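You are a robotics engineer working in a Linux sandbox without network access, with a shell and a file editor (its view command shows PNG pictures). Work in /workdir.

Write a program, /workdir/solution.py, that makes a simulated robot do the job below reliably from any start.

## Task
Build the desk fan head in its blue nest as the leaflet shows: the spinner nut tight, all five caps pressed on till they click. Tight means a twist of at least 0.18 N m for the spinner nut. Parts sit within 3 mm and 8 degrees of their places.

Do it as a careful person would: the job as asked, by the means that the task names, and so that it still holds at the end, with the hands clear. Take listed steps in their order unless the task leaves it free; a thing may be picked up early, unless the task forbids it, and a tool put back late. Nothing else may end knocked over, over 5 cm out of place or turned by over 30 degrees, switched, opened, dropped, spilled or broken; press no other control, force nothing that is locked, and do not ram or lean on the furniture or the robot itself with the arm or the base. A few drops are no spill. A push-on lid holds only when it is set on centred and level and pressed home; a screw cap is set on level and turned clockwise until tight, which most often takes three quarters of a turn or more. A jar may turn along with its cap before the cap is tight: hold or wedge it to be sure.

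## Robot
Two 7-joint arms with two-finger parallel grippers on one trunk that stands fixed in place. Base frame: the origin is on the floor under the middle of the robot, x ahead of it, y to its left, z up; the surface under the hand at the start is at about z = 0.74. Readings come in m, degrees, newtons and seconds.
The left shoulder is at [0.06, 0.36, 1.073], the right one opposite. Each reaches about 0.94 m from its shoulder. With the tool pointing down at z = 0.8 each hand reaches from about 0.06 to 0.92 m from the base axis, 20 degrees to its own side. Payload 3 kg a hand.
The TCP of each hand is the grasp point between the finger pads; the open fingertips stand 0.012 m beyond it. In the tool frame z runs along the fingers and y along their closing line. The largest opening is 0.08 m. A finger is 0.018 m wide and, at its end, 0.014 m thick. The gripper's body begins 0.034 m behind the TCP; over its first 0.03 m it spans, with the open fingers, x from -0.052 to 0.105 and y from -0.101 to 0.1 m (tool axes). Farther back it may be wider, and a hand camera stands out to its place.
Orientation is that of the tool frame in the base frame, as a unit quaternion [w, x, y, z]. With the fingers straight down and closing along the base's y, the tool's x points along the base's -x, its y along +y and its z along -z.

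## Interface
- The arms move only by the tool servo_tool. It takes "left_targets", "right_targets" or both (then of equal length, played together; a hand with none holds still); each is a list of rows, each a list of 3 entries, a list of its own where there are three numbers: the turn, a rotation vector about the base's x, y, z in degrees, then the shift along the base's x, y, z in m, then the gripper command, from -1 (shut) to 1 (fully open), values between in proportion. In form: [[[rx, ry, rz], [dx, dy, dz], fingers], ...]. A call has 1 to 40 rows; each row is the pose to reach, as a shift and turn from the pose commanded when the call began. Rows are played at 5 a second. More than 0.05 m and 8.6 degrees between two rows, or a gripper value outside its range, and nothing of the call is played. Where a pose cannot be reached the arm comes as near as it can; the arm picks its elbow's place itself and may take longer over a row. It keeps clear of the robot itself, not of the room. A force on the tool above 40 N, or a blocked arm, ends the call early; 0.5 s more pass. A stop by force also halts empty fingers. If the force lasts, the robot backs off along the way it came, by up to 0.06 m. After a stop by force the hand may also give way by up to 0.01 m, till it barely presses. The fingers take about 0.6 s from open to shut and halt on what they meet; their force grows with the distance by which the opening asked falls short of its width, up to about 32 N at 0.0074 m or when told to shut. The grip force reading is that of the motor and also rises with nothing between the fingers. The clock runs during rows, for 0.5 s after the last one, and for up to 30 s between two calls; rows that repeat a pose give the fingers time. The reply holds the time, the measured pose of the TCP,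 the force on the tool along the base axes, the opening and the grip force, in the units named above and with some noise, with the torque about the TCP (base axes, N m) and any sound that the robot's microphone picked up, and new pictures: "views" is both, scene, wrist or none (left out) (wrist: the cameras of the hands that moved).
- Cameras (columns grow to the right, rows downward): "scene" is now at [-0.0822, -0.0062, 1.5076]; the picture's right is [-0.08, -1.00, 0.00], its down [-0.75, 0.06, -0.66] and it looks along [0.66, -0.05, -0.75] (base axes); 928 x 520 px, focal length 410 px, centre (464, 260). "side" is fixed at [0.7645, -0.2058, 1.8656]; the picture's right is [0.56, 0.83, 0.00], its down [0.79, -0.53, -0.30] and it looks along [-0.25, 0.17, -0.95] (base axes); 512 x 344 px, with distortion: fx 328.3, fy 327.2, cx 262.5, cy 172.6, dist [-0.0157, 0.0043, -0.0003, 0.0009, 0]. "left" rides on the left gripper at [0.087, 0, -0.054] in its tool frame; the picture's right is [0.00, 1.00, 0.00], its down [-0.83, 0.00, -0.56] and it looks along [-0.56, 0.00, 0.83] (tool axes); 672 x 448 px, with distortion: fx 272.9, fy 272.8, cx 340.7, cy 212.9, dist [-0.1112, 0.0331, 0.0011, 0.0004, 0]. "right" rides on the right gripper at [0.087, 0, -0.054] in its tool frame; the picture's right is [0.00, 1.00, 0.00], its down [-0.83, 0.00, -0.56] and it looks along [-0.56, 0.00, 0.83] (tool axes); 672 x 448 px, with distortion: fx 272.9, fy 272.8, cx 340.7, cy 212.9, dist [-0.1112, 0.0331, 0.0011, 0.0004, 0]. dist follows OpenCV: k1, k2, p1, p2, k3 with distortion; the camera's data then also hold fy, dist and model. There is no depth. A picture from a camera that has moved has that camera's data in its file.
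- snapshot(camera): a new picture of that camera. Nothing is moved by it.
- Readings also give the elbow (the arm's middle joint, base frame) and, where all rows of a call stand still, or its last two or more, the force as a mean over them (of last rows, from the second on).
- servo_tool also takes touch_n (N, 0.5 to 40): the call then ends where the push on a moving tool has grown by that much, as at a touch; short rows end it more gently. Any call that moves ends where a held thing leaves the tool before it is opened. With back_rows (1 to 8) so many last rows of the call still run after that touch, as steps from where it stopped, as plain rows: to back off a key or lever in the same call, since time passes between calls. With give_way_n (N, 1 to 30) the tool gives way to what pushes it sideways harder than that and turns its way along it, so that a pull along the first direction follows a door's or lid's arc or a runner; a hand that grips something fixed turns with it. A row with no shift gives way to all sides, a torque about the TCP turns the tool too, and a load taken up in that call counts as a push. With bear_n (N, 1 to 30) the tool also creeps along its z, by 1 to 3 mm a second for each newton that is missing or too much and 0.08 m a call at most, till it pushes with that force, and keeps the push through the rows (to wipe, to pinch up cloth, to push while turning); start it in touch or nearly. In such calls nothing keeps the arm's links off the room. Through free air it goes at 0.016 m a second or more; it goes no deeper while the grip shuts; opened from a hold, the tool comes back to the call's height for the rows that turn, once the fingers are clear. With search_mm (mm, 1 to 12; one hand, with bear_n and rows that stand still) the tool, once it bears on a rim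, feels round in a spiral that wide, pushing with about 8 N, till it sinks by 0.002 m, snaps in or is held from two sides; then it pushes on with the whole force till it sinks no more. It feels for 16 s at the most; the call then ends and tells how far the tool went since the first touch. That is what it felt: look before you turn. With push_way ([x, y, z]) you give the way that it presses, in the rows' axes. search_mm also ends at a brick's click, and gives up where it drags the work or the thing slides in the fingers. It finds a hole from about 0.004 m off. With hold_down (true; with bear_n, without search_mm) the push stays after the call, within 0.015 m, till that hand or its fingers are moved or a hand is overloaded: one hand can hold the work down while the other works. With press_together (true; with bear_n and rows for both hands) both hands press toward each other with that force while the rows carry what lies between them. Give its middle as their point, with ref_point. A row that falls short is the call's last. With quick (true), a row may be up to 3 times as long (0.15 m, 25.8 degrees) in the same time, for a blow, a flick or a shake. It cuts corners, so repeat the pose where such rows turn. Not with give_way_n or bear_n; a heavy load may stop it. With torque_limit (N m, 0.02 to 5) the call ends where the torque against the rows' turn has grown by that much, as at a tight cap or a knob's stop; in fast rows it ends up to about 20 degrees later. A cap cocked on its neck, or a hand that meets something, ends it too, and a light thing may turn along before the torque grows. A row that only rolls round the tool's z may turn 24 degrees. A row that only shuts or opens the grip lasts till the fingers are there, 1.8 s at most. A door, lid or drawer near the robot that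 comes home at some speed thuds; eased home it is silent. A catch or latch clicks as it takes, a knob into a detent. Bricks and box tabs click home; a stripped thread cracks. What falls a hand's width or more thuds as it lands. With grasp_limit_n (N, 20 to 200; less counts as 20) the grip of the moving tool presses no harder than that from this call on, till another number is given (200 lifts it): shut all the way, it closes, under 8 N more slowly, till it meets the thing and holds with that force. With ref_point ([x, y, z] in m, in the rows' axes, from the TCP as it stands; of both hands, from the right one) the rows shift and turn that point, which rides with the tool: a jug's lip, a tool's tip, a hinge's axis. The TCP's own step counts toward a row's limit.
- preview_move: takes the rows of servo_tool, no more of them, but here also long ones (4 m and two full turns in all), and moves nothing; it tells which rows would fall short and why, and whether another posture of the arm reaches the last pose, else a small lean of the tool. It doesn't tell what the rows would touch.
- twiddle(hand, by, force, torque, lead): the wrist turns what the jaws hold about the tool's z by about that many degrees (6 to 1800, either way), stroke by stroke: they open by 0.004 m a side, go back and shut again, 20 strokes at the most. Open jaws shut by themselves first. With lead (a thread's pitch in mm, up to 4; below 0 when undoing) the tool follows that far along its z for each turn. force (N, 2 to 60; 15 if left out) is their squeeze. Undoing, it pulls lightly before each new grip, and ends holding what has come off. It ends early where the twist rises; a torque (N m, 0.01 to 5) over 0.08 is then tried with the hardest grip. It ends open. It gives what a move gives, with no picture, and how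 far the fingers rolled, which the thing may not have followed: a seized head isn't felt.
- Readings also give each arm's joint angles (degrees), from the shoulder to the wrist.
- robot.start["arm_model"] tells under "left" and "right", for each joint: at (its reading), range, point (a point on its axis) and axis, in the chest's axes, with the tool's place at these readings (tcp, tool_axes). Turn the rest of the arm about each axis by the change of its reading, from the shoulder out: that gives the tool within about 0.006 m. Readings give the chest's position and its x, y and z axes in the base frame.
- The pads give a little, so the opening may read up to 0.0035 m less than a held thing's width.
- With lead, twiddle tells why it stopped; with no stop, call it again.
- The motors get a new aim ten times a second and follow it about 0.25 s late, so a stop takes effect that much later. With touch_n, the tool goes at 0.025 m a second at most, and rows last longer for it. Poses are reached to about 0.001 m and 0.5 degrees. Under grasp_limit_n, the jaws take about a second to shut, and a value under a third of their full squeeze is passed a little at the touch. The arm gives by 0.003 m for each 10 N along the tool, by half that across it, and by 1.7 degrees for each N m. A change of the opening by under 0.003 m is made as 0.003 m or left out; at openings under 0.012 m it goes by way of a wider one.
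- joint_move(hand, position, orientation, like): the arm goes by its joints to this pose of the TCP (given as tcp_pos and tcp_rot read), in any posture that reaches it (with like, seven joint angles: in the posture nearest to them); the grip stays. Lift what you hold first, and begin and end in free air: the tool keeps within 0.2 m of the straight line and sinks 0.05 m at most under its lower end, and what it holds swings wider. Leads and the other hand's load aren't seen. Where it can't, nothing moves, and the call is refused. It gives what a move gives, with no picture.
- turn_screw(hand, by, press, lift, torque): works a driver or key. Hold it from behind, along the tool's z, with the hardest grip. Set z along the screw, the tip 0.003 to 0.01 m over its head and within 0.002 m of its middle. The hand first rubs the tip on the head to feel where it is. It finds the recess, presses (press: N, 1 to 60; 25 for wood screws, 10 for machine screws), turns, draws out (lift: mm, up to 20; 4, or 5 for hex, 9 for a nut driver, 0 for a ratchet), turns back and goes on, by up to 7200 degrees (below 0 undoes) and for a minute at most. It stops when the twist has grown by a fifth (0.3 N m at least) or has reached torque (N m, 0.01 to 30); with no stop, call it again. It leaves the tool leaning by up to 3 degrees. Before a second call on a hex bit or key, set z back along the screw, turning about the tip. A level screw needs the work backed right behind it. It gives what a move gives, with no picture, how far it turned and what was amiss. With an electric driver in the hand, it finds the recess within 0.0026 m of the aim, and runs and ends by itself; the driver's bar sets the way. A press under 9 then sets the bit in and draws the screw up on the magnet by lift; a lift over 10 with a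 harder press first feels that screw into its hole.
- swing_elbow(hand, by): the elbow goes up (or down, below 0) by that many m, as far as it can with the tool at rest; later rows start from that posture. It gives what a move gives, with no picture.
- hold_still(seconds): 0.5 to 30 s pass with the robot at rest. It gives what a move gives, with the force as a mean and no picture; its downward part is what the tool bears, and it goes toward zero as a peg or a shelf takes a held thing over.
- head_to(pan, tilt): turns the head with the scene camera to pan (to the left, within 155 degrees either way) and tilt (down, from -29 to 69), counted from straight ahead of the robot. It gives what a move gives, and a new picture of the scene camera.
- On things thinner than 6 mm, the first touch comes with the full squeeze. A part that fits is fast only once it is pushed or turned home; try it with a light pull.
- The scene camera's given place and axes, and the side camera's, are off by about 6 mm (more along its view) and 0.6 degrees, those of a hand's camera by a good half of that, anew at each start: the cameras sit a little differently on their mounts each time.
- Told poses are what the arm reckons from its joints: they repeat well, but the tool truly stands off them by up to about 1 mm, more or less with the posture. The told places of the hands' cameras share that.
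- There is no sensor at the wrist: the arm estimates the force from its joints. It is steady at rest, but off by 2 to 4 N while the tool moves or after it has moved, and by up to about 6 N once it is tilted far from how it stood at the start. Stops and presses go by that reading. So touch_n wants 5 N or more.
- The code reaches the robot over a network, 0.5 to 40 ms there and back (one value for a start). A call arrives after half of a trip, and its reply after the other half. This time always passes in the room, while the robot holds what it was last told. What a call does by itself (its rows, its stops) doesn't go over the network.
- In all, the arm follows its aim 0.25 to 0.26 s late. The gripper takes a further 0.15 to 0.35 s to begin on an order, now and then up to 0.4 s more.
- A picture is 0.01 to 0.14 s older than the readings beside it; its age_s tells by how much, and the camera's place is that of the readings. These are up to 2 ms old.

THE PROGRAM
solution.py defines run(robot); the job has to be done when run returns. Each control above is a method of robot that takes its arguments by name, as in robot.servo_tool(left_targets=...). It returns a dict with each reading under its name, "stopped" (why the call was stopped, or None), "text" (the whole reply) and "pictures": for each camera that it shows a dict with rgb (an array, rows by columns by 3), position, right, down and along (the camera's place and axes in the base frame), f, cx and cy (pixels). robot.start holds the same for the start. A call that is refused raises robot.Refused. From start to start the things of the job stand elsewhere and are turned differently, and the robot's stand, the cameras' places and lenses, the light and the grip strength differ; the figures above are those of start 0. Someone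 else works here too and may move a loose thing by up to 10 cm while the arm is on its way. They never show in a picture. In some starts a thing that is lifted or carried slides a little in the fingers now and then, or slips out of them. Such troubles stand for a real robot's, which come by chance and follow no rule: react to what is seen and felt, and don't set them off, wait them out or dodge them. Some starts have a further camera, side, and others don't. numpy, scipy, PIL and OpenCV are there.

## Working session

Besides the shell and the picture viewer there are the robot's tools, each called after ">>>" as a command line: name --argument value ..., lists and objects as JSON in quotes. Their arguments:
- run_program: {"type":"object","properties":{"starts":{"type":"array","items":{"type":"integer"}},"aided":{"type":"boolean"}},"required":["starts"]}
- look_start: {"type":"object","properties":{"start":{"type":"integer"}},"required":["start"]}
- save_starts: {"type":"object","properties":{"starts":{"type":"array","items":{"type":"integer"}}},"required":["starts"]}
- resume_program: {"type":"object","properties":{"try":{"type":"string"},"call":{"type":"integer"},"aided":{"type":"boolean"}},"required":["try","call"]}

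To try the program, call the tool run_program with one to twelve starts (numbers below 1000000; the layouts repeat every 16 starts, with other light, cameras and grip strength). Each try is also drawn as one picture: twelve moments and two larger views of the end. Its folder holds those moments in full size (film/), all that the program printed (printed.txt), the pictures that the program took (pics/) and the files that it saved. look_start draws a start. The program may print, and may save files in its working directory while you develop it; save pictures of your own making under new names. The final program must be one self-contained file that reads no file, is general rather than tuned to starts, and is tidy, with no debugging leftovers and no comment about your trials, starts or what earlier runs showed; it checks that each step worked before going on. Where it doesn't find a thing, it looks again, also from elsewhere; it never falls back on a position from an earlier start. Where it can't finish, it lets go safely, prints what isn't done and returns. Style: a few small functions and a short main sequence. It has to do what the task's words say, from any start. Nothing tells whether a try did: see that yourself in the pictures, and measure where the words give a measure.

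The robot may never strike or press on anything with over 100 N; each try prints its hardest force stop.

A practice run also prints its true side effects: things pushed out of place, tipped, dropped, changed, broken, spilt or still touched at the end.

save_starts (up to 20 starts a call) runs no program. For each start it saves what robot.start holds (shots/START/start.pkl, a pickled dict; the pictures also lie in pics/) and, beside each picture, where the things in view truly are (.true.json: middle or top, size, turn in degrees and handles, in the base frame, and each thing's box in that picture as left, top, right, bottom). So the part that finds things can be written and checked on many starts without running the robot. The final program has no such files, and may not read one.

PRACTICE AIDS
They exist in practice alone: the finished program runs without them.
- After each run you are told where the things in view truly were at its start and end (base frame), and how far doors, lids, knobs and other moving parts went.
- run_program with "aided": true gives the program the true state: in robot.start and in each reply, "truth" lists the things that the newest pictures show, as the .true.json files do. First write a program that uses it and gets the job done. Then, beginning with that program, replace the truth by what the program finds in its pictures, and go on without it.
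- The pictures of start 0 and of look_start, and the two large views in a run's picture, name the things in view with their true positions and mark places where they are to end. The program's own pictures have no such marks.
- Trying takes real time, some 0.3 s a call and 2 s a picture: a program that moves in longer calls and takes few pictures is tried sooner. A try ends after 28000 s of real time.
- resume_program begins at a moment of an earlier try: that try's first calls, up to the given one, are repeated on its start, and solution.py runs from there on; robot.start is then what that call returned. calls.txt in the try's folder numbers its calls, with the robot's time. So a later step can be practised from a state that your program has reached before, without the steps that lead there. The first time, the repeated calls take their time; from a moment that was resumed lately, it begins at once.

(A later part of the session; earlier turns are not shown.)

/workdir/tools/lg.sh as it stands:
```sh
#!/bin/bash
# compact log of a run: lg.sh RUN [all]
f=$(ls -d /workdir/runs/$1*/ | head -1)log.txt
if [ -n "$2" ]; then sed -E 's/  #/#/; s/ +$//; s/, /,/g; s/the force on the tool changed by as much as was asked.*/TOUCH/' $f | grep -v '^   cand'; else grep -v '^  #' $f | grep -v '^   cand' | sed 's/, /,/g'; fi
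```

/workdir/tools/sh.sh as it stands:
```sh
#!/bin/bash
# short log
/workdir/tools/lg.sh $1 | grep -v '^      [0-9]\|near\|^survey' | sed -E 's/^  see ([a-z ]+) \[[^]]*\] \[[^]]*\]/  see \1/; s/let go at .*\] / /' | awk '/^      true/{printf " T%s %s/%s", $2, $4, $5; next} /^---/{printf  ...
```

>>> run_program --starts '[100,101,102,103,104,105,106,107,108,109,110,111]'

```text
start 100: the program ran to its end; ended at 2926 s after 1590 calls; force stops 0; side effects: none; picture: runs/064_start100/film.png
truly, at the start (base frame, m): spacer ring middle [0.597, 0.057, 0.744], turned -155.0 degrees; impeller hub middle [0.592, -0.527, 0.746], turned -142.0 degrees; fan blade middle [0.515, 0.304, 0.751], turned -117.0 degrees; fan blade middle [0.655, 0.359, 0.748], turned -118.0 degrees; fan blade middle [0.466, -0.092, 0.748], turned -95.0 degrees; fan blade middle [0.483, 0.455, 0.748], turned -44.0 degrees; fan blade middle [0.463, 0.129, 0.76], turned 95.0 degrees; fan blade middle [0.608, 0.066, 0.751], turned -37.0 degrees; clamp disc middle [0.418, -0.197, 0.744], turned 66.0 degrees; rim ring middle [0.674, 0.193, 0.755], turned -88.0 degrees; wire front guard middle [0.812, -0.36, 0.759], turned 94.0 degrees; spinner nut middle [0.451, -0.335, 0.748], turned 70.0 degrees; stud cap middle [0.67, -0.193, 0.747], turned -121.0 degrees; stud cap middle [0.49, -0.154, 0.747], turned 18.0 degrees; stud cap middle [0.527, -0.246, 0.747], turned 165.0 degrees; stud cap middle [0.521, -0.206, 0.747], turned -14.0 degrees
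truly, at the end (base frame, m): spacer ring middle [0.605, -0.07, 0.802], turned -140.0 degrees; impeller hub middle [0.605, -0.07, 0.813], turned 89.0 degrees; fan blade middle [0.568, -0.047, 0.826], turned 149.0 degrees; fan blade middle [0.606, -0.026, 0.826], turned 89.0 degrees; fan blade middle [0.643, -0.049, 0.826], turned 29.0 degrees; fan blade middle [0.568, -0.091, 0.826], turned -151.0 degrees; fan blade middle [0.605, -0.113, 0.826], turned -91.0 degrees; fan blade middle [0.642, -0.092, 0.826], turned -31.0 degrees; clamp disc middle [0.605, -0.07, 0.837], turned 17.0 degrees; rim ring middle [0.605, -0.07, 0.829], turned 179.0 degrees; wire front guard middle [0.606, -0.07, 0.863], turned 89.0 degrees; spinner nut middle [0.605, -0.07, 0.85], turned 153.0 degrees; stud cap middle [0.54, -0.133, 0.855], turned -18.0 degrees; stud cap middle [0.668, -0.135, 0.855], turned 76.0 degrees; stud cap middle [0.67, -0.007, 0.855], turned 89.0 degrees; stud cap middle [0.542, -0.005, 0.855], turned 46.0 degrees
no spacer can be taken
no spacer can be taken
the fingers did not get hold of the blade
the fan head is built

start 101: the program ran to its end; ended at 2785 s after 1449 calls; force stops 0; side effects: none; picture: runs/064_start101/film.png
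truly, at the start (base frame, m): spacer ring middle [0.831, -0.278, 0.744], turned -15.0 degrees; impeller hub middle [0.615, -0.323, 0.746], turned -101.0 degrees; fan blade middle [0.713, 0.325, 0.748], turned -96.0 degrees; fan blade middle [0.726, 0.031, 0.748], turned -56.0 degrees; fan blade middle [0.833, 0.021, 0.748], turned 12.0 degrees; fan blade middle [0.553, 0.018, 0.748], turned -83.0 degrees; fan blade middle [0.621, 0.066, 0.769], turned 0.0 degrees; fan blade middle [0.697, -0.299, 0.748], turned 99.0 degrees; clamp disc middle [0.621, -0.608, 0.744], turned 169.0 degrees; rim ring middle [0.789, 0.183, 0.755], turned -178.0 degrees; wire front guard middle [0.837, -0.491, 0.759], turned 42.0 degrees; spinner nut middle [0.879, -0.104, 0.748], turned -83.0 degrees; stud cap middle [0.605, -0.165, 0.747], turned 158.0 degrees; stud cap middle [0.596, -0.253, 0.747], turned -45.0 degrees; stud cap middle [0.561, -0.165, 0.747], turned 2.0 degrees; stud cap middle [0.714, -0.244, 0.747], turned 114.0 degrees
truly, at the end (base frame, m): spacer ring middle [0.756, -0.12, 0.802], turned 0.0 degrees; impeller hub middle [0.615, -0.323, 0.746], turned -101.0 degrees; fan blade middle [0.713, 0.325, 0.748], turned -96.0 degrees; fan blade middle [0.726, 0.031, 0.748], turned -56.0 degrees; fan blade middle [0.688, -0.416, 0.748], turned -97.0 degrees; fan blade middle [0.553, 0.018, 0.748], turned -83.0 degrees; fan blade middle [0.621, 0.066, 0.769], turned 0.0 degrees; fan blade middle [0.697, -0.299, 0.748], turned 99.0 degrees; clamp disc middle [0.621, -0.608, 0.744], turned 169.0 degrees; rim ring middle [0.789, 0.183, 0.755], turned -178.0 degrees; wire front guard middle [0.837, -0.491, 0.759], turned 42.0 degrees; spinner nut middle [0.92, -0.054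, 0.748], turned -77.0 degrees; stud cap middle [0.605, -0.165, 0.747], turned 158.0 degrees; stud cap middle [0.596, -0.253, 0.747], turned -45.0 degrees; stud cap middle [0.561, -0.165, 0.747], turned 2.0 degrees; stud cap middle [0.714, -0.244, 0.747], turned 114.0 degrees
the nut is not where it was
the spacer has slipped out of the fingers
no spacer can be taken
no spacer can be taken
no spacer can be taken
no spacer can be taken
no spacer can be taken
no spacer can be taken
no spacer can be taken
no spacer can be taken
no spacer can be taken
no spacer can be taken
no spacer can be taken
there is no free spot for the back
no spacer can be taken
not done: spacer, hub, blade, blade, blade, blade, blade, blade, disc, nut, ring, guard, stud cap, stud cap, stud cap, stud cap, centre cap

start 102: the program ran to its end; ended at 2036 s after 1139 calls; force stops 0; side effects: none; picture: runs/064_start102/film.png
truly, at the start (base frame, m): spacer ring middle [0.798, 0.057, 0.744], turned 112.0 degrees; impeller hub middle [0.474, -0.122, 0.746], turned -5.0 degrees; fan blade middle [0.472, 0.348, 0.754], turned -103.0 degrees; fan blade middle [0.538, 0.284, 0.757], turned -37.0 degrees; fan blade middle [0.513, 0.488, 0.748], turned 117.0 degrees; fan blade middle [0.521, 0.215, 0.769], turned 0.0 degrees; fan blade middle [0.521, 0.165, 0.769], turned 0.0 degrees; fan blade middle [0.506, 0.082, 0.75], turned -10.0 degrees; clamp disc middle [0.519, -0.327, 0.744], turned -114.0 degrees; rim ring middle [0.747, 0.298, 0.755], turned 78.0 degrees; wire front guard middle [0.741, -0.304, 0.759], turned -82.0 degrees; spinner nut middle [0.768, -0.146, 0.748], turned -153.0 degrees; stud cap middle [0.549, -0.132, 0.747], turned 48.0 degrees; stud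 cap middle [0.587, -0.314, 0.747], turned -123.0 degrees; stud cap middle [0.453, 0.176, 0.747], turned -8.0 degrees; stud cap middle [0.676, -0.182, 0.747], turned -44.0 degrees
truly, at the end (base frame, m): spacer ring middle [0.655, -0.02, 0.802], turned -84.0 degrees; impeller hub middle [0.656, -0.02, 0.813], turned -30.0 degrees; fan blade middle [0.693, 0.001, 0.826], turned 30.0 degrees; fan blade middle [0.618, 0.001, 0.826], turned 150.0 degrees; fan blade middle [0.618, -0.042, 0.826], turned -150.0 degrees; fan blade middle [0.655, 0.023, 0.826], turned 90.0 degrees; fan blade middle [0.693, -0.042, 0.826], turned -30.0 degrees; fan blade middle [0.656, -0.064, 0.826], turned -90.0 degrees; clamp disc middle [0.656, -0.02, 0.837], turned -165.0 degrees; rim ring middle [0.655, -0.02, 0.829], turned 0.0 degrees; wire front guard middle [0.655, -0.02, 0.863], turned 90.0 degrees; spinner nut middle [0.655, -0.02, 0.85], turned 20.0 degrees; stud cap middle [0.591, -0.084, 0.855], turned 48.0 degrees; stud cap middle [0.719, -0.084, 0.855], turned -20.0 degrees; stud cap middle [0.719, 0.044, 0.855], turned -157.0 degrees; stud cap middle [0.591, 0.044, 0.855], turned -148.0 degrees
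the fingers did not get hold of the blade
the disc is not where it was
the fan head is built

start 103: the program ran to its end; ended at 1845 s after 1066 calls; force stops 0; side effects: none; picture: runs/064_start103/film.png
truly, at the start (base frame, m): spacer ring middle [0.485, -0.063, 0.744], turned -121.0 degrees; impeller hub middle [0.515, -0.494, 0.746], turned 0.0 degrees; fan blade middle [0.539, 0.315, 0.748], turned -25.0 degrees; fan blade middle [0.495, 0.459, 0.748], turned 51.0 degrees; fan blade middle [0.4, 0.032, 0.748], turned 108.0 degrees; fan blade middle [0.471, 0.165, 0.769], turned 0.0 degrees; fan blade middle [0.57, 0.099, 0.748], turned -130.0 degrees; fan blade middle [0.78, -0.079, 0.748], turned -134.0 degrees; clamp disc middle [0.503, -0.294, 0.744], turned 98.0 degrees; rim ring middle [0.698, 0.244, 0.755], turned 90.0 degrees; wire front guard middle [0.715, -0.394, 0.759], turned 61.0 degrees; spinner nut middle [0.814, -0.175, 0.748], turned -164.0 degrees; stud cap middle [0.668, -0.21, 0.747], turned 157.0 degrees; stud cap middle [0.473, -0.386, 0.747], turned -4.0 degrees; stud cap middle [0.762, -0.133, 0.747], turned -142.0 degrees; stud cap middle [0.496, -0.237, 0.747], turned -93.0 degrees
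truly, at the end (base frame, m): spacer ring middle [0.605, -0.07, 0.802], turned 44.0 degrees; impeller hub middle [0.605, -0.07, 0.813], turned -150.0 degrees; fan blade middle [0.642, -0.092, 0.826], turned -30.0 degrees; fan blade middle [0.605, -0.027, 0.827], turned 90.0 degrees; fan blade middle [0.567, -0.049, 0.826], turned 150.0 degrees; fan blade middle [0.642, -0.049, 0.826], turned 30.0 degrees; fan blade middle [0.604, -0.114, 0.826], turned -90.0 degrees; fan blade middle [0.567, -0.092, 0.826], turned -150.0 degrees; clamp disc middle [0.605, -0.071, 0.837], turned -105.0 degrees; rim ring middle [0.605, -0.07, 0.829], turned 0.0 degrees; wire front guard middle [0.606, -0.07, 0.863], turned -90.0 degrees; spinner nut middle [0.605, -0.07, 0.85], turned -61.0 degrees; stud cap middle [0.541, -0.006, 0.855], turned 12.0 degrees; stud cap middle [0.669, -0.006, 0.855], turned 40.0 degrees; stud cap middle [0.541, -0.134, 0.857], turned 114.0 degrees; stud cap middle [0.669, -0.134, 0.855], turned -48.0 degrees
the fan head is built

start 104: the program ran to its end; ended at 1861 s after 1045 calls; force stops 0; side effects: none; picture: runs/064_start104/film.png
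truly, at the start (base frame, m): spacer ring middle [0.443, -0.329, 0.744], turned 170.0 degrees; impeller hub middle [0.515, -0.556, 0.746], turned 169.0 degrees; fan blade middle [0.495, 0.29, 0.756], turned -16.0 degrees; fan blade middle [0.483, 0.416, 0.748], turned -54.0 degrees; fan blade middle [0.618, 0.346, 0.748], turned -147.0 degrees; fan blade middle [0.632, 0.296, 0.748], turned -7.0 degrees; fan blade middle [0.465, -0.13, 0.748], turned -15.0 degrees; fan blade middle [0.472, 0.065, 0.769], turned 0.0 degrees; clamp disc middle [0.625, -0.225, 0.744], turned 150.0 degrees; rim ring middle [0.662, 0.138, 0.755], turned 20.0 degrees; wire front guard middle [0.686, -0.399, 0.759], turned -174.0 degrees; spinner nut middle [0.779, -0.22, 0.748], turned 177.0 degrees; stud cap middle [0.45, -0.054, 0.747], turned 45.0 degrees; stud cap middle [0.477, -0.286, 0.747], turned -114.0 degrees; stud cap middle [0.526, 0.14, 0.747], turned -129.0 degrees; stud cap middle [0.513, -0.341, 0.747], turned 17.0 degrees
truly, at the end (base frame, m): spacer ring middle [0.606, -0.071, 0.802], turned 50.0 degrees; impeller hub middle [0.606, -0.071, 0.813], turned -151.0 degrees; fan blade middle [0.568, -0.092, 0.826], turned -150.0 degrees; fan blade middle [0.643, -0.049, 0.826], turned 29.0 degrees; fan blade middle [0.568, -0.049, 0.826], turned 150.0 degrees; fan blade middle [0.606, -0.114, 0.826], turned -90.0 degrees; fan blade middle [0.606, -0.027, 0.826], turned 90.0 degrees; fan blade middle [0.643, -0.092, 0.826], turned -30.0 degrees; clamp disc middle [0.606, -0.071, 0.837], turned 41.0 degrees; rim ring middle [0.606, -0.07, 0.829], turned 0.0 degrees; wire front guard middle [0.606, -0.071, 0.863], turned 180.0 degrees; spinner nut middle [0.605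, -0.07, 0.85], turned 159.0 degrees; stud cap middle [0.541, -0.134, 0.855], turned 119.0 degrees; stud cap middle [0.669, -0.134, 0.855], turned -70.0 degrees; stud cap middle [0.669, -0.007, 0.855], turned 84.0 degrees; stud cap middle [0.541, -0.006, 0.855], turned -13.0 degrees
the fan head is built

start 105: the program ran to its end; ended at 2028 s after 1138 calls; force stops 0; side effects: none; picture: runs/064_start105/film.png
truly, at the start (base frame, m): spacer ring middle [0.583, -0.256, 0.744], turned 87.0 degrees; impeller hub middle [0.548, -0.319, 0.746], turned -20.0 degrees; fan blade middle [0.537, 0.507, 0.748], turned -112.0 degrees; fan blade middle [0.521, 0.315, 0.769], turned 0.0 degrees; fan blade middle [0.462, 0.223, 0.749], turned -94.0 degrees; fan blade middle [0.799, 0.092, 0.748], turned -128.0 degrees; fan blade middle [0.573, 0.161, 0.751], turned -133.0 degrees; fan blade middle [0.497, -0.026, 0.748], turned -3.0 degrees; clamp disc middle [0.735, -0.487, 0.744], turned 7.0 degrees; rim ring middle [0.729, 0.32, 0.755], turned -111.0 degrees; wire front guard middle [0.716, -0.296, 0.759], turned -78.0 degrees; spinner nut middle [0.679, 0.126, 0.748], turned -130.0 degrees; stud cap middle [0.515, -0.088, 0.747], turned 74.0 degrees; stud cap middle [0.568, -0.188, 0.747], turned -15.0 degrees; stud cap middle [0.58, -0.141, 0.747], turned 73.0 degrees; stud cap middle [0.474, -0.415, 0.747], turned -73.0 degrees
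truly, at the end (base frame, m): spacer ring middle [0.655, -0.02, 0.802], turned 147.0 degrees; impeller hub middle [0.655, -0.02, 0.813], turned 28.0 degrees; fan blade middle [0.692, -0.043, 0.826], turned -32.0 degrees; fan blade middle [0.694, 0.0, 0.826], turned 28.0 degrees; fan blade middle [0.657, 0.023, 0.826], turned 88.0 degrees; fan blade middle [0.619, 0.003, 0.826], turned 147.0 degrees; fan blade middle [0.654, -0.063, 0.826], turned -92.0 degrees; fan blade middle [0.617, -0.04, 0.826], turned -152.0 degrees; clamp disc middle [0.656, -0.02, 0.837], turned 164.0 degrees; rim ring middle [0.656, -0.02, 0.829], turned -89.0 degrees; wire front guard middle [0.656, -0.02, 0.863], turned -89.0 degrees; spinner nut middle [0.655, -0.02, 0.85], turned 132.0 degrees; stud cap middle [0.718, 0.045, 0.855], turned -91.0 degrees; stud cap middle [0.592, -0.085, 0.855], turned -164.0 degrees; stud cap middle [0.72, -0.083, 0.855], turned 170.0 degrees; stud cap middle [0.59, 0.043, 0.855], turned -102.0 degrees
the fingers did not get hold of the blade
the fan head is built

start 106: the program ran to its end; ended at 2038 s after 1153 calls; force stops 0; side effects: none; picture: runs/064_start106/film.png
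truly, at the start (base frame, m): spacer ring middle [0.793, -0.048, 0.744], turned -33.0 degrees; impeller hub middle [0.738, -0.511, 0.746], turned -85.0 degrees; fan blade middle [0.522, 0.315, 0.769], turned 0.0 degrees; fan blade middle [0.644, 0.063, 0.748], turned -17.0 degrees; fan blade middle [0.521, 0.215, 0.769], turned 0.0 degrees; fan blade middle [0.613, 0.356, 0.748], turned -62.0 degrees; fan blade middle [0.504, 0.385, 0.748], turned -3.0 degrees; fan blade middle [0.522, 0.065, 0.769], turned 0.0 degrees; clamp disc middle [0.553, -0.406, 0.744], turned -170.0 degrees; rim ring middle [0.728, 0.207, 0.755], turned -87.0 degrees; wire front guard middle [0.724, -0.345, 0.759], turned -83.0 degrees; spinner nut middle [0.478, -0.515, 0.748], turned 171.0 degrees; stud cap middle [0.598, 0.214, 0.747], turned 106.0 degrees; stud cap middle [0.506, -0.337, 0.747], turned 94.0 degrees; stud cap middle [0.758, 0.044, 0.747], turned -140.0 degrees; stud cap middle [0.568, -0.491, 0.747], turned -168.0 degrees
truly, at the end (base frame, m): spacer ring middle [0.655, -0.07, 0.802], turned -154.0 degrees; impeller hub middle [0.655, -0.07, 0.813], turned -91.0 degrees; fan blade middle [0.655, -0.113, 0.826], turned -90.0 degrees; fan blade middle [0.655, -0.027, 0.826], turned 89.0 degrees; fan blade middle [0.618, -0.048, 0.826], turned 149.0 degrees; fan blade middle [0.692, -0.092, 0.826], turned -31.0 degrees; fan blade middle [0.618, -0.091, 0.826], turned -151.0 degrees; fan blade middle [0.693, -0.049, 0.826], turned 30.0 degrees; clamp disc middle [0.655, -0.07, 0.837], turned -140.0 degrees; rim ring middle [0.655, -0.069, 0.829], turned -90.0 degrees; wire front guard middle [0.655, -0.069, 0.863], turned 0.0 degrees; spinner nut middle [0.655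, -0.07, 0.85], turned 164.0 degrees; stud cap middle [0.591, -0.133, 0.855], turned -117.0 degrees; stud cap middle [0.592, -0.005, 0.855], turned 50.0 degrees; stud cap middle [0.719, -0.134, 0.855], turned -13.0 degrees; centre cap middle [0.655, -0.069, 0.882], turned 130.0 degrees
the stud cap has slipped out of the fingers
the stud cap is not where it was put
the fan head is built

start 107: the program ran to its end; ended at 1939 s after 1091 calls; force stops 0; side effects: none; picture: runs/064_start107/film.png
truly, at the start (base frame, m): spacer ring middle [0.447, -0.516, 0.744], turned -80.0 degrees; impeller hub middle [0.439, -0.321, 0.746], turned 50.0 degrees; fan blade middle [0.421, 0.265, 0.769], turned 0.0 degrees; fan blade middle [0.421, 0.215, 0.769], turned 0.0 degrees; fan blade middle [0.497, 0.239, 0.748], turned -96.0 degrees; fan blade middle [0.399, 0.4, 0.748], turned 76.0 degrees; fan blade middle [0.446, 0.085, 0.756], turned 154.0 degrees; fan blade middle [0.61, 0.316, 0.748], turned 136.0 degrees; clamp disc middle [0.422, -0.591, 0.744], turned -110.0 degrees; rim ring middle [0.639, 0.138, 0.755], turned -85.0 degrees; wire front guard middle [0.652, -0.419, 0.759], turned 114.0 degrees; spinner nut middle [0.444, -0.429, 0.748], turned 123.0 degrees; stud cap middle [0.708, -0.19, 0.747], turned -176.0 degrees; stud cap middle [0.383, -0.077, 0.747], turned -70.0 degrees; stud cap middle [0.495, -0.422, 0.747], turned -38.0 degrees; stud cap middle [0.445, -0.122, 0.747], turned 141.0 degrees
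truly, at the end (base frame, m): spacer ring middle [0.555, -0.12, 0.802], turned -64.0 degrees; impeller hub middle [0.555, -0.12, 0.813], turned -33.0 degrees; fan blade middle [0.591, -0.144, 0.826], turned -33.0 degrees; fan blade middle [0.519, -0.097, 0.826], turned 147.0 degrees; fan blade middle [0.593, -0.1, 0.826], turned 27.0 degrees; fan blade middle [0.517, -0.141, 0.826], turned -152.0 degrees; fan blade middle [0.557, -0.077, 0.826], turned 87.0 degrees; fan blade middle [0.553, -0.163, 0.826], turned -93.0 degrees; clamp disc middle [0.555, -0.12, 0.837], turned -66.0 degrees; rim ring middle [0.555, -0.119, 0.829], turned -90.0 degrees; wire front guard middle [0.555, -0.119, 0.863], turned -90.0 degrees; spinner nut middle [0.555, -0.12, 0.85], turned -61.0 degrees; stud cap middle [0.619, -0.184, 0.855], turned -172.0 degrees; stud cap middle [0.619, -0.056, 0.855], turned 173.0 degrees; stud cap middle [0.491, -0.184, 0.855], turned 43.0 degrees; stud cap middle [0.491, -0.056, 0.855], turned 129.0 degrees
the fan head is built

start 108: the program ran to its end; ended at 2188 s after 1222 calls; force stops 1, the hardest at 40 N; side effects: none; picture: runs/064_start108/film.png
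truly, at the start (base frame, m): spacer ring middle [0.846, -0.241, 0.744], turned 132.0 degrees; impeller hub middle [0.903, -0.139, 0.746], turned -74.0 degrees; fan blade middle [0.646, 0.444, 0.748], turned -5.0 degrees; fan blade middle [0.743, 0.378, 0.748], turned -95.0 degrees; fan blade middle [0.621, 0.215, 0.769], turned 0.0 degrees; fan blade middle [0.715, 0.246, 0.748], turned 70.0 degrees; fan blade middle [0.721, 0.077, 0.748], turned 64.0 degrees; fan blade middle [0.654, 0.077, 0.756], turned 107.0 degrees; clamp disc middle [0.749, -0.558, 0.744], turned 20.0 degrees; rim ring middle [0.868, 0.19, 0.755], turned -174.0 degrees; wire front guard middle [0.843, -0.381, 0.759], turned 6.0 degrees; spinner nut middle [0.627, -0.523, 0.748], turned -71.0 degrees; stud cap middle [0.61, -0.162, 0.747], turned -94.0 degrees; stud cap middle [0.747, 0.149, 0.747], turned 64.0 degrees; stud cap middle [0.697, -0.341, 0.747], turned -70.0 degrees; stud cap middle [0.638, -0.004, 0.747], turned 134.0 degrees
truly, at the end (base frame, m): spacer ring middle [0.755, -0.07, 0.802], turned -90.0 degrees; impeller hub middle [0.755, -0.071, 0.813], turned -30.0 degrees; fan blade middle [0.717, -0.093, 0.826], turned -150.0 degrees; fan blade middle [0.792, -0.093, 0.826], turned -31.0 degrees; fan blade middle [0.717, -0.049, 0.826], turned 150.0 degrees; fan blade middle [0.792, -0.049, 0.826], turned 30.0 degrees; fan blade middle [0.755, -0.027, 0.826], turned 90.0 degrees; fan blade middle [0.755, -0.114, 0.826], turned -90.0 degrees; clamp disc middle [0.755, -0.071, 0.837], turned -42.0 degrees; rim ring middle [0.754, -0.07, 0.829], turned -180.0 degrees; wire front guard middle [0.754, -0.07, 0.863], turned 0.0 degrees; spinner nut middle [0.755, -0.07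, 0.85], turned 54.0 degrees; stud cap middle [0.691, -0.135, 0.855], turned -62.0 degrees; stud cap middle [0.818, -0.006, 0.855], turned 66.0 degrees; stud cap middle [0.69, -0.007, 0.855], turned 144.0 degrees; stud cap middle [0.819, -0.134, 0.855], turned 134.0 degrees
the fingers did not get hold of the blade
the fan head is built

start 109: the program ran to its end; ended at 1726 s after 991 calls; force stops 0; side effects: none; picture: runs/064_start109/film.png
truly, at the start (base frame, m): spacer ring middle [0.587, -0.021, 0.744], turned 34.0 degrees; impeller hub middle [0.5, -0.322, 0.746], turned 65.0 degrees; fan blade middle [0.584, 0.05, 0.748], turned 84.0 degrees; fan blade middle [0.679, 0.225, 0.748], turned 56.0 degrees; fan blade middle [0.521, 0.065, 0.769], turned 0.0 degrees; fan blade middle [0.521, 0.015, 0.769], turned 0.0 degrees; fan blade middle [0.521, -0.035, 0.769], turned 0.0 degrees; fan blade middle [0.501, -0.221, 0.748], turned -150.0 degrees; clamp disc middle [0.583, -0.545, 0.744], turned 79.0 degrees; rim ring middle [0.753, 0.012, 0.755], turned 127.0 degrees; wire front guard middle [0.757, -0.486, 0.759], turned 124.0 degrees; spinner nut middle [0.456, -0.094, 0.748], turned -68.0 degrees; stud cap middle [0.451, 0.053, 0.747], turned -33.0 degrees; stud cap middle [0.712, -0.337, 0.747], turned -116.0 degrees; stud cap middle [0.444, -0.014, 0.747], turned 60.0 degrees; stud cap middle [0.525, -0.154, 0.747], turned -64.0 degrees
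truly, at the end (base frame, m): spacer ring middle [0.655, -0.221, 0.802], turned 48.0 degrees; impeller hub middle [0.655, -0.22, 0.813], turned 30.0 degrees; fan blade middle [0.617, -0.199, 0.826], turned 150.0 degrees; fan blade middle [0.692, -0.198, 0.826], turned 30.0 degrees; fan blade middle [0.693, -0.242, 0.826], turned -29.0 degrees; fan blade middle [0.655, -0.177, 0.826], turned 90.0 degrees; fan blade middle [0.618, -0.242, 0.826], turned -149.0 degrees; fan blade middle [0.655, -0.264, 0.826], turned -90.0 degrees; clamp disc middle [0.655, -0.22, 0.837], turned -44.0 degrees; rim ring middle [0.655, -0.221, 0.829], turned -180.0 degrees; wire front guard middle [0.655, -0.221, 0.863], turned -90.0 degrees; spinner nut middle [0.655, -0.22, 0.85], turned -110.0 degrees; stud cap middle [0.719, -0.284, 0.855], turned 136.0 degrees; stud cap middle [0.718, -0.156, 0.855], turned 171.0 degrees; stud cap middle [0.591, -0.285, 0.855], turned 135.0 degrees; stud cap middle [0.591, -0.157, 0.855], turned -94.0 degrees
the fingers did not get hold of the stud cap
the fan head is built

start 110: the program ran to its end; ended at 2150 s after 1256 calls; force stops 0; side effects: none; picture: runs/064_start110/film.png
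truly, at the start (base frame, m): spacer ring middle [0.672, -0.229, 0.744], turned 151.0 degrees; impeller hub middle [0.686, -0.384, 0.746], turned -167.0 degrees; fan blade middle [0.728, 0.358, 0.748], turned -141.0 degrees; fan blade middle [0.67, 0.267, 0.752], turned -143.0 degrees; fan blade middle [0.564, 0.304, 0.755], turned -63.0 degrees; fan blade middle [0.621, 0.166, 0.769], turned 0.0 degrees; fan blade middle [0.608, -0.119, 0.748], turned 134.0 degrees; fan blade middle [0.61, 0.048, 0.76], turned 86.0 degrees; clamp disc middle [0.714, -0.515, 0.744], turned -49.0 degrees; rim ring middle [0.865, 0.164, 0.755], turned -127.0 degrees; wire front guard middle [0.854, -0.336, 0.759], turned 0.0 degrees; spinner nut middle [0.598, -0.327, 0.748], turned 118.0 degrees; stud cap middle [0.685, 0.13, 0.747], turned 127.0 degrees; stud cap middle [0.73, -0.195, 0.747], turned -46.0 degrees; stud cap middle [0.638, -0.177, 0.747], turned 138.0 degrees; stud cap middle [0.712, 0.096, 0.747], turned -178.0 degrees
truly, at the end (base frame, m): spacer ring middle [0.754, -0.071, 0.802], turned -29.0 degrees; impeller hub middle [0.755, -0.07, 0.813], turned 29.0 degrees; fan blade middle [0.717, -0.091, 0.826], turned -151.0 degrees; fan blade middle [0.756, -0.027, 0.826], turned 89.0 degrees; fan blade middle [0.792, -0.092, 0.826], turned -31.0 degrees; fan blade middle [0.718, -0.047, 0.826], turned 148.0 degrees; fan blade middle [0.754, -0.113, 0.826], turned -91.0 degrees; fan blade middle [0.793, -0.049, 0.826], turned 29.0 degrees; clamp disc middle [0.755, -0.07, 0.837], turned -163.0 degrees; rim ring middle [0.755, -0.07, 0.829], turned -90.0 degrees; wire front guard middle [0.755, -0.07, 0.863], turned 0.0 degrees; spinner nut middle [0.755,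 -0.07, 0.85], turned -94.0 degrees; stud cap middle [0.691, -0.006, 0.855], turned 98.0 degrees; stud cap middle [0.819, -0.006, 0.855], turned -79.0 degrees; stud cap middle [0.819, -0.134, 0.855], turned 63.0 degrees; stud cap middle [0.691, -0.134, 0.855], turned 61.0 degrees
the blade cannot be set in as it is held
the fingers did not get hold of the blade
the fan head is built

start 111: the program ran to its end; ended at 2121 s after 1193 calls; force stops 0; side effects: none; picture: runs/064_start111/film.png
truly, at the start (base frame, m): spacer ring middle [0.566, -0.015, 0.744], turned -170.0 degrees; impeller hub middle [0.767, -0.185, 0.746], turned -137.0 degrees; fan blade middle [0.397, 0.125, 0.747], turned 107.0 degrees; fan blade middle [0.57, 0.1, 0.748], turned 65.0 degrees; fan blade middle [0.564, 0.309, 0.748], turned 30.0 degrees; fan blade middle [0.46, 0.318, 0.748], turned -109.0 degrees; fan blade middle [0.424, -0.064, 0.748], turned -88.0 degrees; fan blade middle [0.696, -0.007, 0.748], turned -28.0 degrees; clamp disc middle [0.454, -0.432, 0.744], turned 9.0 degrees; rim ring middle [0.724, 0.119, 0.755], turned 89.0 degrees; wire front guard middle [0.697, -0.516, 0.759], turned 64.0 degrees; spinner nut middle [0.456, -0.151, 0.748], turned -146.0 degrees; stud cap middle [0.742, -0.328, 0.747], turned 39.0 degrees; stud cap middle [0.77, -0.286, 0.747], turned 17.0 degrees; stud cap middle [0.692, -0.35, 0.747], turned -7.0 degrees; stud cap middle [0.409, -0.345, 0.747], turned 24.0 degrees
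truly, at the end (base frame, m): spacer ring middle [0.605, -0.171, 0.802], turned 57.0 degrees; impeller hub middle [0.605, -0.17, 0.813], turned 92.0 degrees; fan blade middle [0.643, -0.19, 0.826], turned -28.0 degrees; fan blade middle [0.568, -0.193, 0.826], turned -148.0 degrees; fan blade middle [0.604, -0.127, 0.826], turned 92.0 degrees; fan blade middle [0.567, -0.15, 0.826], turned 152.0 degrees; fan blade middle [0.606, -0.213, 0.826], turned -88.0 degrees; fan blade middle [0.641, -0.147, 0.826], turned 32.0 degrees; clamp disc middle [0.605, -0.17, 0.837], turned 49.0 degrees; rim ring middle [0.605, -0.17, 0.829], turned 89.0 degrees; wire front guard middle [0.606, -0.17, 0.863], turned -91.0 degrees; spinner nut middle [0.605, -0.17, 0.85], turned 60.0 degrees; stud cap middle [0.668, -0.235, 0.855], turned -155.0 degrees; stud cap middle [0.542, -0.105, 0.855], turned -29.0 degrees; stud cap middle [0.54, -0.233, 0.855], turned 62.0 degrees; stud cap middle [0.67, -0.107, 0.855], turned 149.0 degrees
the left hand did not get where it was to go
the blade has slipped out of the fingers
the fan head is built
```

```bash
cd /workdir; tools/sh.sh 064_start101 | cut -c1-260 | head -120
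```

```text
mount left [86.7,-1.3,-54.2] [89.9,-0.3,-34.1] 0.94
mount right [86.9,-0.1,-56.4] [90.2,0.2,-34.2] 0.87
#47 |TAKE back right 0.0 any None lean 0.0
 see back 0.79 0.83 3 [754.7,-120.7,738.8] [-0.1,0.0,-0.0] | shut 7.6 [5.2,9.7]
 load back [-0.5,0.3,-0.2] [-0.1,0.4,0.1] 0.7 w 7.6 tcp [-0.3,0.1,100.1] [120.2,0.2,179.7] |PUT lean 0.2 | short 0.6
 lies [745.4,-676.5,730.9] [0.2,-0.1,0.1] 1.0 1.0
#82 |TAKE blade right 2.1 any None lean -24.0
 see blade 0.82 0.87 3 [809.8,10.2,749.2] [11.8,17.2,-44.5] | shut 11.9 [9.3,30.2]
 load blade [2.0,0.6,2.9] [-8.5,-8.5,45.4] 0.73 w 11.9 tcp [-4.1,0.1,6.5] [0.3,-29.3,179.9] |PUT lean 0.0 | short 0.5
 lies [684.6,-390.9,749.0] [-96.6,16.4,-44.7] 0.86 1.0
#118 |TAKE nut right 2.8 any None lean -24.0
 see nut 0.0 0.0 3 [878.4,-104.0,738.2] [0.0,-0.0,0.0]
FAILED the nut is not where it was
 fan [('[745.9,-675.9,730.6] [0.2,0.0,-0.0]',np.float64(0.66)),('[745.6,-673.6,736.7] [1.7,-0.0,0.0]',np.float64(0.43)),('[838.6,-480.3,726.2] [42.3,0.0,-0.0]',np.float64(0.17)),('[838.3,-479.1,738.3] [42.7,-0.0,0.0]',np.float64(0.17)),('[820.3,-499.4,732.4] [
#159 |TAKE back right 0.1 setting nest lean -0.0
 see back 0.75 0.81 3 [745.2,-676.6,730.8] [0.0,0.0,-0.0] | shut 7.6 [5.2,9.7]
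 load back [0.1,-0.2,-0.3] [-0.1,-0.1,-0.1] 0.64 w 7.6 tcp [0.1,0.4,100.0] [-90.1,0.3,179.9]
 load back [-0.0,0.1,0.1] [-0.0,-0.0,0.1] 0.68 w 7.6 tcp [0.2,0.4,100.0] [-90.1,0.2,179.9]
 base nest [-0.4,0.6,0.5] [-0.1,-0.0,-0.0] 0.63 3 0.0 | sink -1.5 [0.3,0.1]
 seated back [0.4,-0.1,-1.8] [0.1,0.0,-0.2] 0.84
#196 |TAKE spacer right 0.5 setting back lean 0.0
 see spacer 0.83 0.79 3 [830.3,-278.5,739.0] [0.0,0.0,0.0] | shut 22.4 [21.5,26.0]
 load spacer [-0.1,0.0,0.2] [0.0,0.6,0.0] 0.61 w 22.4 tcp [0.2,-0.0,13.5] [180.0,0.6,-179.9]
 load spacer [0.1,0.0,-0.1] [0.0,-0.2,-0.0] 0.67 w 22.4 tcp [0.2,-0.1,13.6] [180.0,0.4,-179.9]
 base back [0.4,0.4,-1.8] [0.0,0.0,0.0] 0.75 3 0.4 | sink 0.9 [-0.0,0.2]
FAILED the spacer has slipped out of the fingers
 spot spacer [556.9,-204.5,745.0] 0.31
 spot spacer [556.9,-39.5,745.0] 0.31
 spot spacer [550.9,80.5,745.0] 0.3
 tracked spacer [] 0 3
 spot spacer [552.9,-40.5,745.0] 0.13
 tracked spacer [548.4,-27.6,744.0] [179.7,58.5,0.1] 0.29 3
 spot spacer [555.9,91.5,745.0] 0.16
 tracked spacer [548.3,90.8,744.1] [-180.0,59.0,0.2] 0.24 3
FAILED no spacer can be taken
 spot spacer [556.9,-33.5,745.0] 0.39
 spot spacer [553.9,80.5,745.0] 0.31
 spot spacer [694.9,83.5,745.0] 0.23
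 spot spacer [552.9,-40.5,745.0] 0.15
 tracked spacer [548.2,-27.6,743.2] [-179.5,58.4,1.1] 0.25 3
 spot spacer [552.9,91.5,745.0] 0.11
 tracked spacer [547.9,90.8,743.1] [180.0,58.4,0.1] 0.25 3
 tracked spacer [] 0 3
#365 |TAKE back right 0.1 any None lean -0.0
 see back 0.71 0.8 3 [755.1,-120.3,738.8] [-0.3,0.0,-0.0] | shut 7.6 [5.2,9.7]
 load back [0.1,-0.3,-0.4] [0.1,-0.1,-0.2] 0.64 w 7.6 tcp [-0.0,-0.4,99.6] [-90.2,0.4,179.9] |PUT lean 0.4 | short 0.1
 lies [745.0,-676.7,730.9] [-0.1,-0.1,-0.1] 1.0 1.0
 fan [('[745.2,-675.9,730.9] [0.1,0.0,-0.0]',np.float64(0.65)),('[745.3,-675.5,733.7] [0.2,0.0,0.0]',np.float64(0.57)),('[832.5,-479.9,727.2] [39.0,0.0,-0.0]',np.float64(0.17)),('[831.1,-478.6,735.8] [38.6,0.0,-0.0]',np.float64(0.17)),('[812.7,-487.7,733.4] [3
 spot spacer [553.9,-39.5,745.0] 0.27
 spot spacer [556.9,-204.5,745.0] 0.26
 spot spacer [553.9,83.5,745.0] 0.25
 spot spacer [549.9,-43.5,745.0] 0.17
 tracked spacer [548.4,-30.7,744.0] [179.4,59.3,-0.1] 0.23 3
 tracked spacer [] 0 3
 spot spacer [552.9,91.5,745.0] 0.13
 tracked spacer [548.1,85.4,743.4] [180.0,58.3,0.1] 0.25 3
#464 |TAKE back right 0.1 setting nest lean -0.0
 see back 0.77 0.81 3 [744.9,-676.6,731.0] [-0.1,-0.0,-0.0] | shut 7.3 [5.2,9.7]
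 load back [-0.1,-0.2,-0.2] [-0.2,-0.1,-0.2] 0.62 w 7.3 tcp [0.1,0.3,100.2] [-74.8,0.0,179.8]
 load back [0.0,-0.0,-0.0] [0.1,0.1,0.0] 0.62 w 7.3 tcp [0.0,0.4,100.2] [-74.9,-0.0,179.9]
 base nest [-0.1,-0.2,0.4] [0.2,0.0,-0.0] 0.68 3 0.0 | sink -1.3 [0.5,-0.2]
 seated back [0.9,0.2,-2.1] [-0.3,-0.0,-0.2] 0.83
FAILED no spacer can be taken
 spot spacer [556.9,83.5,745.0] 0.3
 spot spacer [559.9,-30.5,745.0] 0.29
 spot spacer [625.9,-57.5,745.0] 0.26
 tracked spacer [] 0 3
 tracked spacer [] 0 3
 tracked spacer [] 0 3
FAILED no spacer can be taken
 spot spacer [556.9,-36.5,745.0] 0.26
 spot spacer [556.9,-201.5,745.0] 0.26
 spot spacer [553.9,80.5,745.0] 0.25
 spot spacer [552.9,-37.5,745.0] 0.17
 tracked spacer [547.6,-24.8,742.5] [179.1,58.7,-0.8] 0.25 3
 tracked spacer [] 0 3
 spot spacer [555.9,91.5,745.0] 0.14
 tracked spacer [548.4,91.0,744.2] [180.0,58.3,0.1] 0.25 3
FAILED no spacer can be taken
 spot spacer [556.9,89.5,745.0] 0.33
 spot spacer [556.9,-33.5,745.0] 0.33
 spot spacer [553.9,-51.5,745.0] 0.28
 spot spacer [549.9,88.5,745.0] 0.11
 tracked spacer [548.3,94.3,742.9] [-180.0,58.4,-0.1] 0.25 3
 spot spacer [549.9,-43.5,745.0] 0.15
 tracked spacer [544.7,-38.1,740.0] [-179.2,70.7,1.2] 0.21 3
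 spot spacer [549.9,-61.5,745.0] 0.12
 tracked spacer [546.0,-61.5,744.0] [-179.3,71.8,1.0] 0.21 3
FAILED no spacer can be taken
 spot spacer [553.9,80.5,745.0] 0.36
 spot spacer [559.9,-39.5,745.0] 0.35
 spot spacer [556.9,-201.5,745.0] 0.3
 spot spacer [552.9,91.5,745.0] 0.13
 tracked spacer [548.0,82.0,743.1] [-179.9,58.3,0.2] 0.24 3
 spot spacer [549.9,-43.5,745.0] 0.16
 tracked spacer [548.5,-27.6,743.3] [178.1,57.2,-2.0] 0.29 3
 tracked spacer [] 0 3
FAILED no spacer can be taken
 spot spacer [553.9,-42.5,745.0] 0.33
 spot spacer [609.6,-324.5,743.3] 0.32
 spot spacer [556.9,-24.5,745.0] 0.29
 spot spacer [552.9,-37.5,745.0] 0.13
 tracked spacer [548.3,-27.9,743.8] [-178.0,59.6,1.7] 0.27 3
 spot spacer [603.2,-321.8,755.3] 0.12
 tracked spacer [608.9,-329.2,747.0] [62.1,42.4,14.0] 0.31 3
 tracked spacer [] 0 3
#831 |TAKE back right 0.0 any None lean -0.0
 see back 0.72 0.8 3 [754.8,-120.8,739.0] [-0.3,0.0,-0.0] | shut 7.3 [5.2,9.7]
 load back [-0.3,-0.0,-0.3] [0.1,0.4,-0.1] 0.76 w 7.3 tcp [-0.2,-0.0,100.2] [-164.9,0.3,179.9] |PUT lean 0.3 | short 0.4
 lies [744.7,-676.7,730.8] [-0.0,-0.1,-0.0] 1.0 1.0
 fan [('[745.0,-676.4,730.9] [0.1,-0.0,-0.0]',np.float64(0.62)),('[745.2,-675.6,735.8] [0.2,0.0,-0.0]',np.float64(0.52)),('[832.0,-481.4,729.6] [41.8,0.0,-0.0]',np.float64(0.17)),('[830.7,-480.9,736.4] [40.8,0.0,0.0]',np.float64(0.16)),('[772.7,-666.0,730.2] [
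 spot spacer [556.9,-48.5,745.0] 0.28
 spot spacer [556.9,-201.5,745.0] 0.27
 spot spacer [553.9,-30.5,745.0] 0.26
 spot spacer [549.9,-52.5,745.0] 0.13
 tracked spacer [546.5,-51.2,744.8] [179.9,70.7,0.2] 0.24 3
 tracked spacer [] 0 3
 tracked spacer [] 0 3
#929 |TAKE back right 0.2 setting nest lean -0.0
```

```bash
cd /workdir && tools/sh.sh 064_start103 | cut -c1-260 | tail -32; echo; echo ======; tools/sh.sh 064_start106 | cut -c1-260 | tail -50
```

```text
 base guard [0.8,-0.9,0.2] [-0.1,0.0,-0.0] 0.81 3 0.3 | sink -0.9 [-0.2,-0.3]
 seated stud cap [0.2,-0.2,0.5] [0.0,0.2,0.1] 0.86 | click True 133.0
 seated stud cap [0.1,-0.3,-0.4] [0.0,0.3,0.2] 0.87
#863 |TAKE stud cap right 0.6 setting guard lean -0.0
 see stud cap 0.89 0.88 3 [667.8,-210.2,739.4] [0.0,0.0,-0.0] | shut 13.2 [11.5,16.0]
 load stud cap [0.3,0.0,0.1] [-0.0,-0.2,0.0] 0.83 w 13.2 tcp [-0.3,-0.0,14.8] [180.0,-0.2,-179.8]
 load stud cap [-0.5,0.0,-0.0] [-0.0,0.5,0.0] 0.82 w 13.2 tcp [0.1,-0.0,14.8] [180.0,0.2,-179.8]
 base guard [-0.7,0.6,0.3] [-0.0,-0.0,-0.0] 0.79 3 0.5 | sink -0.9 [-0.1,0.2]
 seated stud cap [-0.0,0.1,1.1] [0.0,-0.1,0.1] 0.9 | click True 132.7
 seated stud cap [-0.2,0.0,0.8] [0.0,0.0,0.1] 0.91
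#912 |TAKE stud cap right 0.6 setting guard lean -0.0
 see stud cap 0.92 0.91 3 [762.0,-133.8,740.0] [-0.0,-0.0,0.0] | shut 13.2 [11.5,16.0]
 load stud cap [0.1,0.0,-0.5] [0.0,0.1,0.0] 0.85 w 13.2 tcp [-0.4,-0.0,14.8] [179.8,0.2,-179.8]
 load stud cap [-0.2,-0.1,-0.6] [-0.0,-0.1,-0.0] 0.8 w 12.8 tcp [-0.1,0.0,15.3] [179.8,0.1,-179.8]
 base guard [0.0,-0.4,-0.1] [-0.3,-0.0,0.0] 0.78 3 0.5 | sink -0.2 [0.2,-0.3]
 seated stud cap [0.3,-0.2,1.0] [0.0,0.0,0.4] 0.87 | click True 135.7
 seated stud cap [0.2,-0.3,1.1] [-0.0,-0.2,0.4] 0.85
#962 |TAKE stud cap right 1.0 setting guard lean -8.0
 see stud cap 0.88 0.89 3 [473.1,-386.0,739.9] [0.0,-0.0,-0.0] | shut 13.2 [11.5,16.0]
 load stud cap [0.7,0.0,-0.3] [0.0,-0.3,-0.0] 0.92 w 13.2 tcp [-0.1,-0.0,16.4] [-180.0,-8.3,180.0]
 load stud cap [0.2,-0.0,-0.1] [0.0,-0.1,0.0] 0.95 w 13.2 tcp [-0.2,-0.0,16.5] [180.0,-8.3,-180.0]
 base guard [0.6,0.7,-0.6] [0.3,0.0,0.0] 0.78 3 0.5 | sink -0.6 [-0.2,0.1]
 seated stud cap [0.5,0.3,0.5] [-0.0,0.2,-0.3] 0.82 | click True 132.5
 seated stud cap [-0.2,0.1,-0.3] [-0.1,0.2,-0.5] 0.82
#1011 |TAKE centre cap right 0.6 setting guard lean -0.0
 see centre cap 0.94 0.96 3 [563.3,-218.9,740.0] [-0.0,0.0,-0.0] | shut 32.8 [31.5,36.0]
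 load centre cap [0.1,0.0,0.4] [-0.0,-1.4,0.0] 0.83 w 32.8 tcp [0.4,-0.0,14.2] [-179.9,-1.4,179.9]
 load centre cap [-0.1,0.0,0.2] [-0.0,-0.3,0.0] 0.74 w 32.8 tcp [0.6,-0.1,14.0] [-179.9,-1.7,179.9]
 base guard [-1.3,-1.3,0.8] [-0.0,0.0,-0.0] 0.72 3 0.7 | sink 0.8 [0.7,0.7]
 seated centre cap [-0.4,-0.1,1.8] [0.1,-0.6,0.2] 0.94 | click True 159.4
 seated centre cap [-0.5,-0.2,0.8] [0.0,-0.5,0.3] 0.93
cpu 115 calls 1066 t 1845

======
#728 |TAKE stud cap right 0.6 setting guard lean 0.0
 see stud cap 0.9 0.92 3 [567.9,-490.0,739.6] [0.0,0.0,-0.0] | shut 13.3 [11.5,16.0]
FAILED the stud cap has slipped out of the fingers
#776 |TAKE stud cap left 0.6 setting guard lean 0.0
 see stud cap 0.89 0.93 3 [597.5,212.9,739.7] [0.0,-0.0,-0.0] | shut 13.3 [11.5,16.0]
 load stud cap [0.5,0.1,-0.0] [0.0,-0.6,0.1] 0.86 w 13.3 tcp [-0.7,-0.1,14.8] [-180.0,-0.6,179.9]
 load stud cap [-0.2,-0.1,0.0] [-0.0,0.0,-0.0] 0.74 w 13.3 tcp [-0.5,-0.0,14.8] [-180.0,-0.6,179.9]
 base guard [0.0,0.1,0.3] [0.1,-0.0,0.0] 0.62 3 0.5 | sink 4.3 [-0.1,-1.6]
 searched -1.9 [-4.5,-1.0]
 seated stud cap [-0.1,1.6,0.9] [-0.0,-0.3,0.3] 0.9 | click True 132.0
 seated stud cap [-0.2,1.6,0.3] [0.1,-0.3,-0.1] 0.88
#824 |TAKE stud cap right 0.6 setting guard lean 0.0
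 see stud cap 0.85 0.94 3 [608.9,-512.1,746.8] [159.6,88.6,8.2]
#838 |TAKE stud cap right 0.6 setting guard lean -8.0
 see stud cap 0.91 0.89 3 [506.6,-336.6,740.2] [-0.0,-0.0,-0.0] | shut 13.3 [11.5,16.0]
 load stud cap [0.6,0.0,-0.5] [0.0,-0.8,-0.0] 0.88 w 13.3 tcp [-0.4,-0.0,16.4] [-179.9,-8.6,180.0]
 load stud cap [-0.2,0.0,0.1] [-0.0,0.4,0.0] 0.84 w 13.3 tcp [-0.4,-0.0,16.3] [-179.9,-8.3,180.0]
 base guard [-0.3,0.2,-0.3] [-0.5,0.0,-0.0] 0.63 3 0.2 | sink -0.6 [0.1,0.1]
 seated stud cap [0.5,0.4,1.3] [-0.0,0.3,-0.1] 0.88 | click True 133.7
 seated stud cap [0.6,0.7,0.7] [0.0,-0.0,-0.3] 0.88
#887 |TAKE stud cap left 0.7 setting guard lean 8.0
 see stud cap 0.84 0.93 3 [757.6,43.1,739.6] [-0.0,0.0,-0.0] | shut 12.9 [11.5,16.0]
 load stud cap [0.2,0.0,0.2] [-0.0,-0.0,0.0] 0.75 w 12.9 tcp [-0.5,-0.0,15.5] [-180.0,7.8,-179.8]
 load stud cap [-0.2,-0.0,0.0] [-0.0,0.1,-0.0] 0.71 w 12.9 tcp [-0.3,0.0,15.5] [-180.0,7.9,-179.8]
 base guard [-0.7,-1.4,0.3] [-0.9,0.0,-0.0] 0.73 3 0.4 | sink -0.8 [0.1,-0.1]
 seated stud cap [0.0,0.4,1.1] [0.0,-0.2,0.0] 0.95 | click True 132.0
 seated stud cap [-0.2,-0.5,0.6] [-0.0,-0.1,0.3] 0.92
#935 |TAKE stud cap right 4.6 any None lean -30.0
 see stud cap 0.91 0.88 3 [609.2,-512.3,746.4] [-106.6,84.5,103.1] | shut 13.3 [5.6,24.0] |PUT lean 30.0 | short 0.3
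FAILED the stud cap is not where it was put
#1001 |TAKE stud cap right 1.8 setting guard lean 0.0
 see stud cap 0.89 0.94 3 [641.2,-540.4,746.4] [57.8,84.7,-88.2]
#1012 |TAKE stud cap right 4.6 any None lean -36.0
 see stud cap 0.91 0.92 3 [641.5,-539.6,745.7] [52.9,83.2,-92.4] | shut 12.9 [5.6,24.0] |PUT lean 30.0 | short 0.0
 lies [632.5,-536.7,740.4] [-0.0,-0.0,-0.0] 0.91 1.0
#1047 |TAKE stud cap right 1.7 setting guard lean 0.0
 see stud cap 0.9 0.88 3 [633.6,-537.6,739.9] [-0.0,-0.0,-0.0] | shut 13.3 [11.5,16.0]
 load stud cap [0.5,-0.0,-0.4] [-0.0,-0.6,-0.0] 0.85 w 13.3 tcp [-0.3,0.0,14.5] [179.9,-0.7,179.9]
 load stud cap [0.0,0.0,-0.0] [-0.0,-0.2,0.0] 0.84 w 13.3 tcp [-0.3,-0.0,14.6] [179.9,-1.0,179.9]
 base guard [0.2,1.1,-0.4] [0.4,0.0,0.0] 0.77 3 1.8 | sink -0.5 [0.3,0.4]
 seated stud cap [0.0,-0.1,1.0] [0.0,-0.1,0.4] 0.83 | click True 130.6
 seated stud cap [-0.2,0.5,0.7] [-0.0,-0.2,0.2] 0.86
#1098 |TAKE centre cap right 0.6 setting guard lean -0.0
 see centre cap 0.91 0.89 3 [793.3,-143.1,739.8] [0.0,0.0,-0.0] | shut 32.6 [31.5,36.0]
 load centre cap [0.1,0.1,0.5] [-0.0,-1.8,-0.0] 0.79 w 32.6 tcp [0.4,-0.1,14.1] [-180.0,-2.0,180.0]
 load centre cap [-0.3,-0.0,0.2] [0.0,0.0,-0.0] 0.82 w 32.6 tcp [0.8,-0.0,13.9] [-180.0,-1.9,180.0]
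 base guard [0.1,0.9,0.2] [-0.0,0.0,0.0] 0.71 3 0.8 | sink 1.2 [0.3,-0.3]
 seated centre cap [0.1,-0.2,2.2] [-0.0,-0.6,-0.0] 0.94 | click True 159.6
 seated centre cap [-0.2,0.1,1.1] [-0.0,-0.3,0.0] 0.97
cpu 152 calls 1153 t 2038
```

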